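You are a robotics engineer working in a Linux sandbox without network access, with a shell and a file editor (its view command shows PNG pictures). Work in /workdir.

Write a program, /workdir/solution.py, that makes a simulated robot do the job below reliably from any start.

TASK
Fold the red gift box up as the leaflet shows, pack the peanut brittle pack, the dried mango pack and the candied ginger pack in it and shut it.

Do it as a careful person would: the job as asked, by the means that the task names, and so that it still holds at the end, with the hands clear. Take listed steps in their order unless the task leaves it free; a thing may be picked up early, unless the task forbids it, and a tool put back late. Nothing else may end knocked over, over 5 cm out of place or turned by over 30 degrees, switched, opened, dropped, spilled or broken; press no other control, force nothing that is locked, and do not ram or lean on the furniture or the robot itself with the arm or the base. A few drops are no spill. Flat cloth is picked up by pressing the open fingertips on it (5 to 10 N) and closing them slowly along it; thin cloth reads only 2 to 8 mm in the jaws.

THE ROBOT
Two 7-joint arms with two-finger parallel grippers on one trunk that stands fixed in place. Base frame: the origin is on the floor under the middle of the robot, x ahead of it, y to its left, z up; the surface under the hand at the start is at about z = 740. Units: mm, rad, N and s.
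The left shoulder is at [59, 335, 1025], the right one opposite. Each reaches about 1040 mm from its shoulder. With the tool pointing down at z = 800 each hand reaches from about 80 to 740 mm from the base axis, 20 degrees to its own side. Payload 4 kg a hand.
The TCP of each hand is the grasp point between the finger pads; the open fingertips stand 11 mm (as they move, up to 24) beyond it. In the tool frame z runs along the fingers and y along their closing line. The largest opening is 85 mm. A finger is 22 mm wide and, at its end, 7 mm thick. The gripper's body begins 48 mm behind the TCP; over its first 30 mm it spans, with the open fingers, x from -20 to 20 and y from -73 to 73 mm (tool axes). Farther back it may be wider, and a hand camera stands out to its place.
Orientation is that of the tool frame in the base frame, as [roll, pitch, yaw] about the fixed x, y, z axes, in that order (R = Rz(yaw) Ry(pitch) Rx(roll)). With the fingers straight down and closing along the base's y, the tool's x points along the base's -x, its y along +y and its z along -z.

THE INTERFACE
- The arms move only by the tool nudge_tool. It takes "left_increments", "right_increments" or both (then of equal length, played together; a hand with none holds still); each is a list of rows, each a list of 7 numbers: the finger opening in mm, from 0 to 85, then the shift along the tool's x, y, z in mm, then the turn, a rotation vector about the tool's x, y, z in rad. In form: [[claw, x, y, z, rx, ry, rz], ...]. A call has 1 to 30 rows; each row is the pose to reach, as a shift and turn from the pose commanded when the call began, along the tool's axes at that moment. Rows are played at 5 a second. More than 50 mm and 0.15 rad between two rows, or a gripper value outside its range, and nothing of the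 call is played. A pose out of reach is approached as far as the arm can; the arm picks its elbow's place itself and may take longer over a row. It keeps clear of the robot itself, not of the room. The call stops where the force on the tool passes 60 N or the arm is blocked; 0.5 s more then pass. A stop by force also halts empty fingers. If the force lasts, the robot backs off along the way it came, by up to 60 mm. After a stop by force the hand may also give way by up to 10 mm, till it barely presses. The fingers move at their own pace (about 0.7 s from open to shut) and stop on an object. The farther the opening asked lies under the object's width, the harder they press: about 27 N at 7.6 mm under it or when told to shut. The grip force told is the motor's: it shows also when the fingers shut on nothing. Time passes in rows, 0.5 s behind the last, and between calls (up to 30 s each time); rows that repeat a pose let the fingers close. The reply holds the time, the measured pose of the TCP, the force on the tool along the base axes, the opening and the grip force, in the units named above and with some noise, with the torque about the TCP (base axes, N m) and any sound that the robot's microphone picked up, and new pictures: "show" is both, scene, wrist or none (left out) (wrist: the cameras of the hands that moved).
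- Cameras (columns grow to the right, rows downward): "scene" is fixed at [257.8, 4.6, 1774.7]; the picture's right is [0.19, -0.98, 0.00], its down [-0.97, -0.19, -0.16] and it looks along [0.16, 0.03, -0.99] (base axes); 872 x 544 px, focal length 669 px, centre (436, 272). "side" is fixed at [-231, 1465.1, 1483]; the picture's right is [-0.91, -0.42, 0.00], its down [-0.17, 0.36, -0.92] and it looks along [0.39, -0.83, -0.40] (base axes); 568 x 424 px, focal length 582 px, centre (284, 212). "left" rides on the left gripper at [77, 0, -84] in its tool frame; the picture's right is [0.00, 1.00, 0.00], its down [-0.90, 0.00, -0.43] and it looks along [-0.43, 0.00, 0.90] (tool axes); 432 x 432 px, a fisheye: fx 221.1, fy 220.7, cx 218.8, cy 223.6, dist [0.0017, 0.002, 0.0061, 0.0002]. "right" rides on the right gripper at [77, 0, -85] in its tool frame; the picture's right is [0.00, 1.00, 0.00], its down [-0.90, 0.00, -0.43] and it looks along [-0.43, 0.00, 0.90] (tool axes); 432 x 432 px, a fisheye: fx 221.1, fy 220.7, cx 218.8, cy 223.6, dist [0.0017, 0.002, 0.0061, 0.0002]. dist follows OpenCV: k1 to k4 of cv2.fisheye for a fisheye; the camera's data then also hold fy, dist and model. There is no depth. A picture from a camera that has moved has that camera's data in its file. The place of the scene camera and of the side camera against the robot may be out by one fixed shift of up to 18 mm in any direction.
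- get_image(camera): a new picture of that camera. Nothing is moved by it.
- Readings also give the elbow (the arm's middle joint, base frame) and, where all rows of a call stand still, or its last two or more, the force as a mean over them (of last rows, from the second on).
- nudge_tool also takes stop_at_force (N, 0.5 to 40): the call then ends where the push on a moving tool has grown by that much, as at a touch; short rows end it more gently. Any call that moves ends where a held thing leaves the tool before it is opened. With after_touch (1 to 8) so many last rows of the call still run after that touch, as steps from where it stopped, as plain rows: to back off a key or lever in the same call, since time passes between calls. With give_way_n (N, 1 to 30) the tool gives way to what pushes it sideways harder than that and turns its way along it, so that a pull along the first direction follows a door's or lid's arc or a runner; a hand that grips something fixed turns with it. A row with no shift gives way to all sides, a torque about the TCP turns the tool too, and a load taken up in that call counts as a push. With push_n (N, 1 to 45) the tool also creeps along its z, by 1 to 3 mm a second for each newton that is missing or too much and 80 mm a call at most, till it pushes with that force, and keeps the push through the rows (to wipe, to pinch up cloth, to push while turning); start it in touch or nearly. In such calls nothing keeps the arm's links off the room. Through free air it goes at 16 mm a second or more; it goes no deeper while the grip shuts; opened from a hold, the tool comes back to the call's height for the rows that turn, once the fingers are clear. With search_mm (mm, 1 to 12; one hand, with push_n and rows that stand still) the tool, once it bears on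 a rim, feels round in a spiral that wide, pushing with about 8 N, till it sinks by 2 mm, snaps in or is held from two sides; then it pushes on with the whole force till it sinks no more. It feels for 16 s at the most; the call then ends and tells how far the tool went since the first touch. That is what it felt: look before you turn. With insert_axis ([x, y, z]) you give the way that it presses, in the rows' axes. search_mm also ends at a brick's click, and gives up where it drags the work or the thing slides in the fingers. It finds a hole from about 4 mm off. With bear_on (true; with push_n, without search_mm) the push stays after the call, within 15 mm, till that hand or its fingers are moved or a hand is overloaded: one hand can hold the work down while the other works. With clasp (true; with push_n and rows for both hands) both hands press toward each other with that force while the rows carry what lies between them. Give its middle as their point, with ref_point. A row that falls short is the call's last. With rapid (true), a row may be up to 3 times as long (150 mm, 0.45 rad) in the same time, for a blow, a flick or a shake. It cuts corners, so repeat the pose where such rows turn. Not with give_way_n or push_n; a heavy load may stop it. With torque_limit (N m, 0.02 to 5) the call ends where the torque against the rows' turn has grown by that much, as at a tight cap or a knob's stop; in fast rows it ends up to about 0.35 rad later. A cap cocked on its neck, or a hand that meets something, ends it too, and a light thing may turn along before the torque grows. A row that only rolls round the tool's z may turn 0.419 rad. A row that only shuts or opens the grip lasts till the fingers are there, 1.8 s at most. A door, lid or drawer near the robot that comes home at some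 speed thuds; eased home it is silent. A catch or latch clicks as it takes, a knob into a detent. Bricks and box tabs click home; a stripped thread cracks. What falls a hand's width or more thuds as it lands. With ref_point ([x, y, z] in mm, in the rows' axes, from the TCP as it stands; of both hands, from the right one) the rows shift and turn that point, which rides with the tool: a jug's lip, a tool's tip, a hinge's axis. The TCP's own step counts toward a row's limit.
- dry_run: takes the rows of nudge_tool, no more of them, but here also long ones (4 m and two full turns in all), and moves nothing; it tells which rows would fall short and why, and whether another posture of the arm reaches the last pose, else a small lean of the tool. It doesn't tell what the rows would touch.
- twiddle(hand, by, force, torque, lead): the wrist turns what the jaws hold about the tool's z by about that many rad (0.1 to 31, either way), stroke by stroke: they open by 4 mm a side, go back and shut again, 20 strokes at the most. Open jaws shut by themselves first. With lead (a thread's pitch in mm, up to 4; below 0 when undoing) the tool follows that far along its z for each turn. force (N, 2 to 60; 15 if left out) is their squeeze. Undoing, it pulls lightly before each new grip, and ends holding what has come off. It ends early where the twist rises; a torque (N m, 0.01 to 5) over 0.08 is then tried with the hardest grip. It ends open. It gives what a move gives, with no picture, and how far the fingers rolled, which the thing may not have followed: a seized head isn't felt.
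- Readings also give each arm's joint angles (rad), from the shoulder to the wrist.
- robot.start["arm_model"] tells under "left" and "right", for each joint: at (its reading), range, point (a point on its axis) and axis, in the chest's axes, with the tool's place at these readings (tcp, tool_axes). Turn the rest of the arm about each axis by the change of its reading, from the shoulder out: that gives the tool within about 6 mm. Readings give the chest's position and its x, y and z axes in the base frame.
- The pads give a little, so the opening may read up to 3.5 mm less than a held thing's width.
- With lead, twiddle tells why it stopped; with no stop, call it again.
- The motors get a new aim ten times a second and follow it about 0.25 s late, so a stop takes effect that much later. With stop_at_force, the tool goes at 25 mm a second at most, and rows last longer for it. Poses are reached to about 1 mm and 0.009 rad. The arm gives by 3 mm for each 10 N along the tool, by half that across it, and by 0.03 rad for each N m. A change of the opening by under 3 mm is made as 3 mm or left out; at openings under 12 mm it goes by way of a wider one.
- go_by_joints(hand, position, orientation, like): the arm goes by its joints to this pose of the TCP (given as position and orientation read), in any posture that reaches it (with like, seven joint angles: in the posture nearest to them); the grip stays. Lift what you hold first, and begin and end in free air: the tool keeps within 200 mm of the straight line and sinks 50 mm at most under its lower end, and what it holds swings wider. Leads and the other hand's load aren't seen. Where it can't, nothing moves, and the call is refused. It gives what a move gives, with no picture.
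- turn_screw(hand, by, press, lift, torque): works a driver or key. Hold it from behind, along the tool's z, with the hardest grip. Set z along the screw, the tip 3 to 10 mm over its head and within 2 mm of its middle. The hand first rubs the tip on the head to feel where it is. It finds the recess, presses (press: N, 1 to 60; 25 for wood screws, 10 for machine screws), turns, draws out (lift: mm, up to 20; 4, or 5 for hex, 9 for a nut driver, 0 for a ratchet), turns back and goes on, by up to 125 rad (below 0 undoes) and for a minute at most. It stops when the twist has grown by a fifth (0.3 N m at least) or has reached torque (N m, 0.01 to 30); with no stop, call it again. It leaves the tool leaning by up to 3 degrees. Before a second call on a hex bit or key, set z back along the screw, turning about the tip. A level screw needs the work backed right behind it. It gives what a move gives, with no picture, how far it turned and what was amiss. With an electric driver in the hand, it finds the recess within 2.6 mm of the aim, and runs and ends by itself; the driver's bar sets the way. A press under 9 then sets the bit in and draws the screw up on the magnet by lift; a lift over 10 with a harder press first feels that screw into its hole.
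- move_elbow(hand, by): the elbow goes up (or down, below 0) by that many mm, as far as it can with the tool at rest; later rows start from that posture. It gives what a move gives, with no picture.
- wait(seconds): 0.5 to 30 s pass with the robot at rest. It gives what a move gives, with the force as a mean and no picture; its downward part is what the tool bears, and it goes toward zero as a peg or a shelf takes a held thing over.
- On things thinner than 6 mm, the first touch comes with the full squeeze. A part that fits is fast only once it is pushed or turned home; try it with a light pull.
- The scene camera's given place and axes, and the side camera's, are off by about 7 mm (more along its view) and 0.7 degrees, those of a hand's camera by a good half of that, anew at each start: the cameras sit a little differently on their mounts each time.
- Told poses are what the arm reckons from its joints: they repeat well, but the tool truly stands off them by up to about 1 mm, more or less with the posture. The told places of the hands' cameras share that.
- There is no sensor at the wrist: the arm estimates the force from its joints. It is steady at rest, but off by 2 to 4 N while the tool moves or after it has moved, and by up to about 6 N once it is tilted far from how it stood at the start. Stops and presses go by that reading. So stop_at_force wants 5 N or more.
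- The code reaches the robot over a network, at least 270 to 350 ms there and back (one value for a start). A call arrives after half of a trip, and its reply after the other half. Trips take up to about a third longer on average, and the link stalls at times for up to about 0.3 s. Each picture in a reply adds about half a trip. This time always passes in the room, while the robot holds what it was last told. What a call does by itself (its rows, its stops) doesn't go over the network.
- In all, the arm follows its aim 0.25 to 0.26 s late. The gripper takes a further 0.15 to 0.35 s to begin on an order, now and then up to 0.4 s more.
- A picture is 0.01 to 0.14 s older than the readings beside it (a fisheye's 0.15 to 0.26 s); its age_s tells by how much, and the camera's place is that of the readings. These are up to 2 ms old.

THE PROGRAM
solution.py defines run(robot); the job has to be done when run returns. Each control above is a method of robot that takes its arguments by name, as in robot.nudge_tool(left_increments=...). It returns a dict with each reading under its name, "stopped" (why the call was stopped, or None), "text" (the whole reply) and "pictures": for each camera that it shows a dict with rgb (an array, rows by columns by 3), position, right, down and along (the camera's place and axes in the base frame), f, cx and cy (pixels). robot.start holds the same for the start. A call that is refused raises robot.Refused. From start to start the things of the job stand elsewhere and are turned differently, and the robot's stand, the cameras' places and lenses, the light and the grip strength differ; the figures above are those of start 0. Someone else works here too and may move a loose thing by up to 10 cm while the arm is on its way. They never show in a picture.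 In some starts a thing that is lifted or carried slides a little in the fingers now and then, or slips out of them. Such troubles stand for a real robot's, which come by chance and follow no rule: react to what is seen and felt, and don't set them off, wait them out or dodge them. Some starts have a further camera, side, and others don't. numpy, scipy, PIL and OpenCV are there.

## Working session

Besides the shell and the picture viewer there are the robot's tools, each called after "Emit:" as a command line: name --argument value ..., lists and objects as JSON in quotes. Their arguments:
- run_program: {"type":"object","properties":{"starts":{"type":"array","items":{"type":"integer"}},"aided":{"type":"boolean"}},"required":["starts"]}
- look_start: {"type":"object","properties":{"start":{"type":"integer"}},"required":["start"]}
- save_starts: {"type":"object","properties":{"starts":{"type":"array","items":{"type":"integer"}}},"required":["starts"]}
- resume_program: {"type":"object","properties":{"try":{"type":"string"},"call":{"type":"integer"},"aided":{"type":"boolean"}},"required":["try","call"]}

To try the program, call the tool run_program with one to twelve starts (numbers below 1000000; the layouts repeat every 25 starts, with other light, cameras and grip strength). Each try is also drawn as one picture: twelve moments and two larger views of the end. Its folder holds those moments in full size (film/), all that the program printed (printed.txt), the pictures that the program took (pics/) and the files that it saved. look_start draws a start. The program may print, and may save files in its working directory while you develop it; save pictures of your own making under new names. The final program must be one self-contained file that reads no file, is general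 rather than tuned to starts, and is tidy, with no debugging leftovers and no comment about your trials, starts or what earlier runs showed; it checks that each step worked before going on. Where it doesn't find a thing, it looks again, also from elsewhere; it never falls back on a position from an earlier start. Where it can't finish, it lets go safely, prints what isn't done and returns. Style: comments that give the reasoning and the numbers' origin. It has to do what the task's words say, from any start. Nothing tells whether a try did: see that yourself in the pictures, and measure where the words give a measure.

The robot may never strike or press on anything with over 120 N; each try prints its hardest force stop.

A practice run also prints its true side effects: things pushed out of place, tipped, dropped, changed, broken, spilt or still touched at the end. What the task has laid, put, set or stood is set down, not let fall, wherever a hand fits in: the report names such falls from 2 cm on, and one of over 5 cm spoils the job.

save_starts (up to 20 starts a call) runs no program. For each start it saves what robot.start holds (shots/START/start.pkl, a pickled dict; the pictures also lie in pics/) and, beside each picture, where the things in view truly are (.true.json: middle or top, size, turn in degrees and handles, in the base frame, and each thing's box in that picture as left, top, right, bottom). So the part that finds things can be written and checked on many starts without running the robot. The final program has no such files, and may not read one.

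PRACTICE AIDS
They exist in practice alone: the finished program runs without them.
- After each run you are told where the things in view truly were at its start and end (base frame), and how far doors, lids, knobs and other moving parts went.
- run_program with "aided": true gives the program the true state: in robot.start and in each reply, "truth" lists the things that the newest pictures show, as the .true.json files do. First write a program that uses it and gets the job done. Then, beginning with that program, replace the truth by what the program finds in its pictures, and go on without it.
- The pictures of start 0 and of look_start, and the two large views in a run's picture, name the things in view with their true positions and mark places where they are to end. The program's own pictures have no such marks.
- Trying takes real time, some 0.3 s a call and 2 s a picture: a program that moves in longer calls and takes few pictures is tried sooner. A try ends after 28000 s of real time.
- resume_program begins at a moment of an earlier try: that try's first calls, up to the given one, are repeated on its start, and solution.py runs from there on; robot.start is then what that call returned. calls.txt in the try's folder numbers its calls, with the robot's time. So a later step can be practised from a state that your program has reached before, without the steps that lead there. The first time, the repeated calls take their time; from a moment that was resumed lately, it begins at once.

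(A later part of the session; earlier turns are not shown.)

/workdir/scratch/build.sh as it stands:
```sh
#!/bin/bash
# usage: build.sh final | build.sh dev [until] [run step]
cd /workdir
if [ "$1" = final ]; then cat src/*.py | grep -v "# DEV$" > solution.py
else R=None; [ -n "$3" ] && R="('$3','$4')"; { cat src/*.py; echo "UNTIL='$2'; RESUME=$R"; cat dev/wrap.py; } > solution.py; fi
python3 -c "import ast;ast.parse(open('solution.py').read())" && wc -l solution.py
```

```bash
cd /workdir; cat src/d_packs.py dev/wrap.py; cat scratch/last.sh
```

```text
def grid(xs, ys, z):
    return np.stack([*np.meshgrid(xs, ys, indexing='ij'), np.full((len(xs), len(ys)), z)], -1)


class TableMap:
    """How far each spot of the table is from its edges and from the things that stand on it."""
    CELL, XS, YS = 3, np.arange(100, 900, 3), np.arange(-700, 900, 3)

    def __init__(self, views, blank):
        cells = grid(self.XS, self.YS, TABLE)
        green = np.any([view.sample(view.green, cells) > 0.5 for view in views], axis=0).astype(np.uint8)
        under = np.zeros_like(green)
        for face in blank.to_room(folded(blank.angles)):
            cv2.fillConvexPoly(under, self.index(face)[:, ::-1].copy(), 1)
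        under = cv2.dilate(under, np.ones((5, 5)))
        _, parts = cv2.connectedComponents(cv2.morphologyEx(green | under, cv2.MORPH_OPEN, np.ones((5, 5))))
        free = parts == parts[tuple(self.index(blank.pose))]
        # The blank may overhang the near edge, so that edge is continued straight from where it shows.
        first = free.argmax(0)
        shows = free.any(0) & (under[first, np.arange(len(first))] == 0)
        line = least_squares(lambda p: np.polyval(p, self.YS[shows]) - self.XS[first[shows]],
                             [0, np.median(self.XS[first[shows]])], loss='cauchy', f_scale=3).x
        self.yaw = -np.degrees(np.arctan(line[0]))
        free &= cells[..., 0] > np.polyval(line, cells[..., 1]) - self.CELL / 2
        free = cv2.morphologyEx(free.astype(np.uint8), cv2.MORPH_CLOSE, np.ones((3, 3)))
        self.left_end = np.median([self.YS[np.nonzero(row)[0][-1]] for row in free if row.any()])
        inward, outward = (cv2.distanceTransform(m, cv2.DIST_L2, 5) for m in (free, 1 - free))
        self.room = (inward - outward) * self.CELL

    def index(self, points):
        cell = np.round((points[..., :2] - [self.XS[0], self.YS[0]]) / self.CELL).astype(np.int32)
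        return np.clip(cell, 0, [len(self.XS) - 1, len(self.YS) - 1]).astype(np.int32)

    def clearance(self, points):
        cell = self.index(points)
        return self.room[cell[..., 0], cell[..., 1]]


def within(values, half):
    """1 inside +-half and 0 outside, with an edge about as soft as the pictures' edges."""
    return np.clip((half - np.abs(values)) / 2.5 + 0.5, 0, 1)


class Pack:
    """A pack, known by its white label. top: the middle of its top face; axes: length, width, up."""
    LENGTH, WIDTH, HEIGHT = 105, 42, 20
    FACE = grid(np.arange(-58, 58.1, 2), np.arange(-26, 26.1, 1), 0)

    def __init__(self, top, yaw, tilt=(0, 0)):
        self.top, self.yaw, self.tilt = np.array(top, float), yaw, np.array(tilt, float)
        self.score = self.paleness = 0

    @property
    def axes(self):
        return turn(UP, self.yaw) @ turn([*self.tilt, 0], 1)

    @classmethod
    def outline(cls, points, eye):
        """Which points of the top's plane show the pack, its sides included, to an eye in the pack's frame."""
        hits = [points + (points - eye) * depth / eye[2] for depth in np.linspace(0, cls.HEIGHT, 5)]
        return np.max([within(hit[..., 0], cls.LENGTH / 2) * within(hit[..., 1], cls.WIDTH / 2) for hit in hits], axis=0)

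    @classmethod
    def parts(cls, points, eye=np.array([0, 0, 1e6])):
        """The wrapper, the label (55 long) and its two red stripes."""
        label = within(points[..., 0], 27.5) * within(points[..., 1], cls.WIDTH / 2)
        return cls.outline(points, eye), label, label * within(np.abs(points[..., 1]) - 17.3, 1.6)

    def image(self, view):
        return view.rgb

    def explain(self, view):
        """The colours of the ground and of each part that match the view best, and what they leave over."""
        axes = self.axes
        seen = view.sample(self.image(view), self.FACE @ axes.T + self.top).reshape(self.FACE[..., 0].size, -1)
        parts = [part.ravel() for part in self.parts(self.FACE, (view.picture['position'] - self.top) @ axes)]
        parts = np.array([np.ones(len(seen)), *parts]).T
        steps = np.linalg.lstsq(parts, seen, rcond=None)[0]
        grain = 6 * np.sqrt(seen.size)                # so that a plain area counts as unexplained
        left_over = np.r_[(seen - parts @ steps).ravel(), grain]
        return steps.cumsum(0), left_over / np.hypot(np.linalg.norm(seen - seen.mean(0)), grain)

    def misfit(self, views):
        return np.concatenate([self.explain(view)[1] for view in views])

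    def looks_right(self, views):
        ground, wrapper, label, stripes = np.log(np.maximum(self.explain(views[-1])[0], 0) + 8)
        self.paleness = wrapper[1] - label[1]
        white = np.ptp(label) < 0.45 and label[0] > label[1] - 0.11 and label[2] > ground[2] + 0.15
        yellow = wrapper[0] - wrapper[2] > label[0] - label[2] and wrapper[0] > label[0] - 0.6
        return white and yellow and stripes[0] - stripes[1] > label[0] - label[1] + 0.04 and stripes[0] > label[0] - 0.6

    def fitted(self, views):
        """A copy that matches the views best. Its score is the correlation, or 0 if the colours are wrong."""
        def moved(change):
            change = change - 10                      # counting from 10 gives the solver a scale
            return type(self)(self.top + change[:3], self.yaw + change[3], self.tilt + change[4:])

        def residuals(change):
            # Most packs lie flat, so a tilt has to be borne out by the pictures.
            return np.r_[moved(change).misfit(views), 0.015 * moved(change).tilt]

        pack = moved(least_squares(residuals, np.full(6, 10.0), diff_step=0.04, ftol=1e-3, max_nfev=25).x)
        if pack.looks_right(views):
            pack.score = np.sqrt(max(1 - (pack.misfit(views) ** 2).sum() / len(views), 0))
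        return pack

    def refitted(self, views):
        """A stripe can be matched to the wrong edge, which spoils the height. So the fit is begun anew along
        the last view's line of sight: on the table, on the board (8 thick) and on another pack."""
        sight = self.top - views[-1].picture['position']
        guesses = [type(self)(self.top + sight * (TABLE + self.HEIGHT + rise - self.top[2]) / sight[2], self.yaw)
                   for rise in (2, 8, 25)]
        return max((guess.fitted(views) for guess in [self, *guesses]), key=lambda pack: pack.score)


class UpsideDown(Pack):
    """A pack that has slipped and fallen so that it shows no label. It is known by its outline."""
    FACE = grid(np.arange(-64, 64.1, 2), np.arange(-40, 40.1, 2), 0)

    @classmethod
    def parts(cls, points, eye):
        return [cls.outline(points, eye)]

    def image(self, view):
        return cv2.blur(view.wrapper * np.float32(255), (3, 3))

    def looks_right(self, views):
        return all(self.explain(view)[0][1] > 180 for view in views)


class OnEdge(UpsideDown):
    """A pack that has fallen on one of its long sides. So it still fits under the lid."""
    WIDTH, HEIGHT = 20, 42


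def find_packs(views):
    """All packs that the last view shows; the other views serve to tell how high they lie."""
    view, cell = views[-1], 2.0
    below = on_plane(view, np.array([[0, -0.2, 0.98]]), TABLE)[0]
    span = min(1.3 * (view.picture['position'][2] - TABLE), 360)
    cells = grid(*(np.arange(c - span, c + span, cell) for c in below[:2]), TABLE + 26)
    plan = view.sample(view.rgb[..., 2], cells)       # the labels stand out most in blue
    patch = grid(*[np.arange(-56, 57, cell)] * 2, 0)
    yaws, scores = np.arange(-90, 90, 7.5), []
    for yaw in yaws:
        points = patch @ turn(UP, yaw)
        mask = ((np.abs(points[..., 0]) < 50) & (np.abs(points[..., 1]) < 28)).astype(np.float32)
        wanted = np.tensordot([0.45, 0.55, -0.45], Pack.parts(points), 1).astype(np.float32)
        wanted = mask * (wanted - wanted[mask > 0].mean())
        mean, square, product = (cv2.filter2D(image, -1, kernel / mask.sum()) for image, kernel in
                                 ((plan, mask), (plan ** 2, mask), (plan, wanted / wanted[mask > 0].std())))
        scores.append(product / np.sqrt(np.maximum(square - mean ** 2, 0) + 100))     # 100: ignore plain areas
    best, which, packs = np.max(scores, axis=0), np.argmax(scores, axis=0), []
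    for _ in range(8):
        at = np.unravel_index(best.argmax(), best.shape)
        if best[at] < 0.45:
            break
        best[np.linalg.norm(cells - cells[at], axis=2) < 30] = 0
        # Along the line of sight the pack may lie on the table, on the board or on another pack.
        sight, yaw = cells[at] - view.picture['position'], yaws[which[at]]
        guesses = [Pack(cells[at] + sight * rise / sight[2] + turn(UP, yaw) @ [shift, 0, 0], yaw)
                   for rise in range(-6, 37, 6) for shift in (-20, 0, 20)]
        pack = min(guesses, key=lambda guess: (guess.misfit(views) ** 2).sum()).fitted(views)
        if pack.score > 0.45:
            pack = pack.refitted(views)
        if pack.score > 0.6 and 10 < pack.top[2] - TABLE < 90:
            packs.append(pack)
    kept = []
    for pack in sorted(packs, key=lambda pack: -pack.score):
        if not any((np.abs((pack.top - other.top) @ other.axes) < [70, 32, 16]).all() for other in kept):
            kept.append(pack)                         # two packs cannot take up the same room
    return kept


def find_tumbled(views, allowed, known):
    """A pack without a label, in a list of one or none. allowed(points): where it may be; known: the other packs."""
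    below = on_plane(views[-1], np.array([[0, -0.2, 0.98]]), TABLE)[0]
    cells = grid(*(np.arange(c - 250, c + 250, 2.0) for c in below[:2]), TABLE + 15)
    for pack in known:                                # wiped out, or they would pass for a part of its outline
        block = np.array([grid([-55, 0, 55], [-23, 23], z) for z in (0, -Pack.HEIGHT)]).reshape(-1, 3) @ pack.axes.T + pack.top
        for view in views:
            cv2.fillConvexPoly(view.wrapper, cv2.convexHull(view.pixels(block).round().astype(np.int32)), 0)
    plan = np.min([view.sample(view.wrapper, cells) for view in views], axis=0) * allowed(cells)
    # Opening by 14 mm takes away the card's cut edges.
    count, parts, stats, _ = cv2.connectedComponentsWithStats(
        cv2.morphologyEx((plan > 0.5).astype(np.uint8), cv2.MORPH_OPEN, np.ones((7, 7))))
    fits = []
    for part in range(1, count):
        points = cells[parts == part][:, :2]
        if 250 < len(points) < 2000:                  # at 4 mm2 a cell, its faces cover 525 and 1100
            length = np.linalg.svd(points - points.mean(0), full_matrices=False)[2][0]
            fits += [kind([*points.mean(0), TABLE + kind.HEIGHT + 2], np.degrees(np.arctan2(*length[::-1]))).fitted(views)
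                     for kind in (OnEdge, UpsideDown)]
    fits = [fit for fit in fits if fit.score > 0.6 and -8 < fit.top[2] - fit.HEIGHT - TABLE < 32]
    return sorted(fits, key=lambda fit: -fit.score)[:1]


def find_board(*views):
    """The middle of the packs as they lie together on their board, or None. Look-alikes stand alone."""
    packs = find_packs(views)
    groups = [[other for other in packs if np.linalg.norm(other.top - pack.top) < 175
               and abs(wrap(other.yaw - pack.yaw, 180)) < 25] for pack in packs]
    group = max(groups, key=lambda group: sum(pack.score for pack in group), default=[])
    return np.mean([pack.top for pack in group], axis=0) if len(group) > 1 else None

# ================= dev wrapper =================
import builtins, os, pickle, time, traceback
np.set_printoptions(precision=1, suppress=True, linewidth=170)
def print(*a,**k):
    a=[re.sub('; the commanded.*|np.float64|array','',str(q)) for q in a]
    with open('log.txt','a') as f: builtins.print(*a,file=f,**k)
def dbg(*a):
    with open('dbg.txt','a') as f: builtins.print(*a,file=f)
SHORT={'far':'F','near':'N','side':'s','front':'f','back':'b','ear':'e','wall':'w','lid':'L','wing':'wg','flap':'fl','top':'t','inner':'i'}
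def short(n): return ''.join(SHORT.get(w,w) for w in n.split())
class Spy:
    def __init__(s,robot):
        s.r=robot; s.start=robot.start; s.Refused=robot.Refused; s.n=0; s.fresh={}; s.pics=[]; s.looks=[]; s.elbow=(0,''); s.clock=robot.start['clock']
    def __getattr__(s,name):
        f=getattr(s.r,name)
        def g(**k):
            r=f(**k); s.n+=1; s.clock=r.get('clock',s.clock)
            if r.get('pictures'):
                for t in r.get('truth',[]) or []: s.fresh[t['name'].replace('red gift box ','')]=t
                for c,p in r['pictures'].items(): s.pics.append(dict(n=s.n,cam=c,pic={**p,'rgb':cv2.imencode('.png',p['rgb'])[1]},truth=r.get('truth')))
            extra=[l for l in r['text'].split('\n') if l.startswith('heard') or 'out of reach' in l or 'leant' in l]
            who=[q.name for q in traceback.extract_stack() if q.name not in ('g','go','move','act','<lambda>')][-1]
            if 'left_elbow' in r and name!='get_image':
                with open('joints.txt','a') as fj: builtins.print(s.n,who,*[(h[0],np.round(r[h+'_position']).astype(int).tolist(),np.round(r[h+'_joint angles'],1).tolist(),np.round(r[h+'_elbow']).astype(int).tolist()) for h in HANDS],file=fj)
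            if 'left_elbow' in r: s.elbow=max(s.elbow,(r['left_elbow'][1],who))
            if extra: print('  TEXT c%d'%s.n,who,re.sub('approached as far as the arm can: row \\d+ |\\(1 is at the shoulder\\)','',' | '.join(extra))[:110])
            if r.get('stopped'):
                print('  STOP c%d'%s.n,who,r['stopped'][15:75])
                if 'held thing' not in r['stopped']: dbg('STOP c%d'%s.n,r['text'])
            return r
        return g
def true_state(job):
    T=job.arms.robot.fresh; m=job.box.mirror; ang={}
    for k,t in T.items():
        if 'now' in t:
            n=k.replace('lid wing','wing').replace('lid flap','flap').replace('left','far' if m>0 else 'near').replace('right','near' if m>0 else 'far')
            ang[n]=t['now']
    pts=[]
    for n,p in (('left side',(91.5*m,0)),('right side',(-91.5*m,0)),('front wall',(0,74.1)),('back wall',(0,-74.1))):
        if n in T and 'pivot' in T[n]: pts.append((p,job.box.from_room(T[n]['pivot'])[:2]))
    e=None
    if len(pts)>=3:
        A=np.array([p[0] for p in pts],float); Bq=np.array([p[1] for p in pts],float); a=A-A.mean(0); q=Bq-Bq.mean(0)
        e=np.r_[Bq.mean(0)-A.mean(0),np.degrees(np.arctan2((a[:,0]*q[:,1]-a[:,1]*q[:,0]).sum(),(a*q).sum()))]
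    elif 'red gift box' in T: e=job.box.from_room(T['red gift box']['centre'])[:2]
    return e,ang
_look=Workplace.look
def look(s,*o,**k):
    spy=s.arms.robot; V=k.get('views')
    if not V: spy.fresh={}; V=[s.arms.view(h) for h in HANDS]
    before=s.box.copy(); spy.looks.append(dict(n=spy.n,pose=before.pose,mirror=before.mirror,angles=before.angles,outcomes=o))
    try: moved=_look(s,*o,views=V)
    except Upset: print('  LOOK FAILED c%d'%spy.n); raise
    e,ang=true_state(s); said=s.__dict__.setdefault('said',{}); out=[]
    for n in CREASES:
        a=s.box.angles[n]; t=ang.get(n)
        if abs(a-said.get(n,(0,0))[0])>6 or (t is not None and abs(t-said.get(n,(0,0))[1])>4):
            said[n]=(a,a if t is None else t); out.append('%s=%.0f'%(short(n),a)+('' if t is None else '/%.0f'%t))
    c=s.box.cost(V); line=' c%d t%.0f cost%.2f mv%.0f'%(spy.n,spy.clock,c,moved)+('' if e is None else ' e'+','.join('%.1f'%v for v in e))+' '+' '.join(out)
    dbg(line)
    if o or c>0.12 or moved>5 or (e is not None and np.abs(e).max()>2.5): print(line)
    return moved
Workplace.look=look
def peek(s,tag,hand=None):
    spy=s.arms.robot; spy.fresh={}
    for h in HANDS: spy.get_image(camera=h)
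    e,ang=true_state(s); said=s.__dict__.setdefault('peeked',{}); out=[]
    for n,t in ang.items():
        if abs(t-said.get(n,0))>1.5: said[n]=t; out.append('%s=%.0f'%(short(n),t))
    print('  .',tag,'c%d'%spy.n,'e',e,'tilt',spy.fresh.get('red gift box',{}).get('tilt'),*[('F',(s.arms.force(h)@s.box.axes).round().astype(int).tolist(),s.lag(h).round().astype(int).tolist()) for h in ([hand] if hand else (s.front,s.back))],' '.join(out))
Workplace.peek=peek
def checkpoint(job,name):
    spy=job.arms.robot
    st={k:v for k,v in job.__dict__.items() if k not in ('arms','box','table')}
    pickle.dump(dict(n=spy.n,st=st,box=job.box and (job.box.pose,job.box.mirror,job.box.angles),table=job.table and job.table.__dict__,aim=job.arms.aim,mounts=job.arms.mounts),open('ck_%s.pkl'%name,'wb'))
    with open('cks.txt','a') as f: builtins.print(name,spy.n,'t%.0f'%spy.clock,file=f)
_slide=Workplace.slide
def slide(s,change): print(' slide',s.box.pose,change,'slack %.0f'%s.slack(s.box.pose[None,:2],s.box.pose[2])[0]); _slide(s,change)
Workplace.slide=slide
def jump(job,run,call):
    """state after the look that ended at this call of that run"""
    no=re.search(r'start(\d+)',os.getcwd()).group(1); D=pickle.load(open('/workdir/runs/%s_start%s/data.pkl'%(run,no),'rb'))
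    L=[l for l in D['looks'] if l['n']>call][0]; job.box=Box(*L['pose'],L['mirror'],L['angles']); job.arms.robot.n=call
    for h in HANDS: job.arms.aim[h][3]=job.box.pose[2]; job.arms.aim[h]=job.arms.measured(h); job.arms.aim[h][6]=0
def run(robot):
    spy=Spy(robot); job=Job(spy); steps=job.steps(); names=[f.__name__ for f in steps]; k=0
    if RESUME:
        no=re.search(r'start(\d+)',os.getcwd()).group(1)
        d=pickle.load(open('/workdir/runs/%s_start%s/ck_%s.pkl'%(RESUME[0],no,RESUME[1]),'rb')); k=names.index(RESUME[1])
        job.__dict__.update(d['st']); job.box=Box(*d['box'][0],d['box'][1],d['box'][2]); job.table=TableMap.__new__(TableMap); job.table.__dict__.update(d['table'])
        job.arms.aim,job.arms.mounts,spy.n=d['aim'],d['mounts'],d['n']
        job.table.__dict__.setdefault('left_end',790)
    try:
        if 'experiment' in globals(): k=names.index(experiment(job))
        for f in steps[k:]:
            checkpoint(job,f.__name__)
            if f.__name__==UNTIL: break
            f()
            if f.__name__=='survey': print('box',job.box.pose,job.box.mirror,'board',job.board,'e',true_state(job)[0],'slack %.0f'%job.slack(job.box.pose[None,:2],job.box.pose[2])[0])
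        else: print('DONE')
    except Exception as ex:
        print('FAILED',repr(ex)[:200]) if isinstance(ex,(Failed,Upset)) else print(traceback.format_exc()[-700:])
    print('end c%d t%.0f'%(spy.n,spy.clock),'elbow',spy.elbow,'end',job.table and job.table.left_end)
    pickle.dump(dict(pics=spy.pics,mounts=job.arms.mounts,looks=getattr(spy,'looks',[])),open('data.pkl','wb'))
#!/bin/bash
n=$(ls /workdir/runs | tail -1 | cut -d_ -f1); for d in /workdir/runs/${n}_*; do echo "# $d"; grep -v -E "${2:-^$}" $d/log.txt | cut -c1-170 | awk '/out of reach/{if(++k>3)next}1' | head -${1:-40}; done
```

```bash
cd /workdir; scratch/build.sh dev none; timeout 500 python3 scratch/mock.py 2 2>&1 | tail -5; cp -r src dev/src_054
```

```text
1544 solution.py
placed [-53.   7.  49.]
DONE
end c454 t815 elbow (0, 'wait') end 785.0

t 814.8999999999996 {}
```

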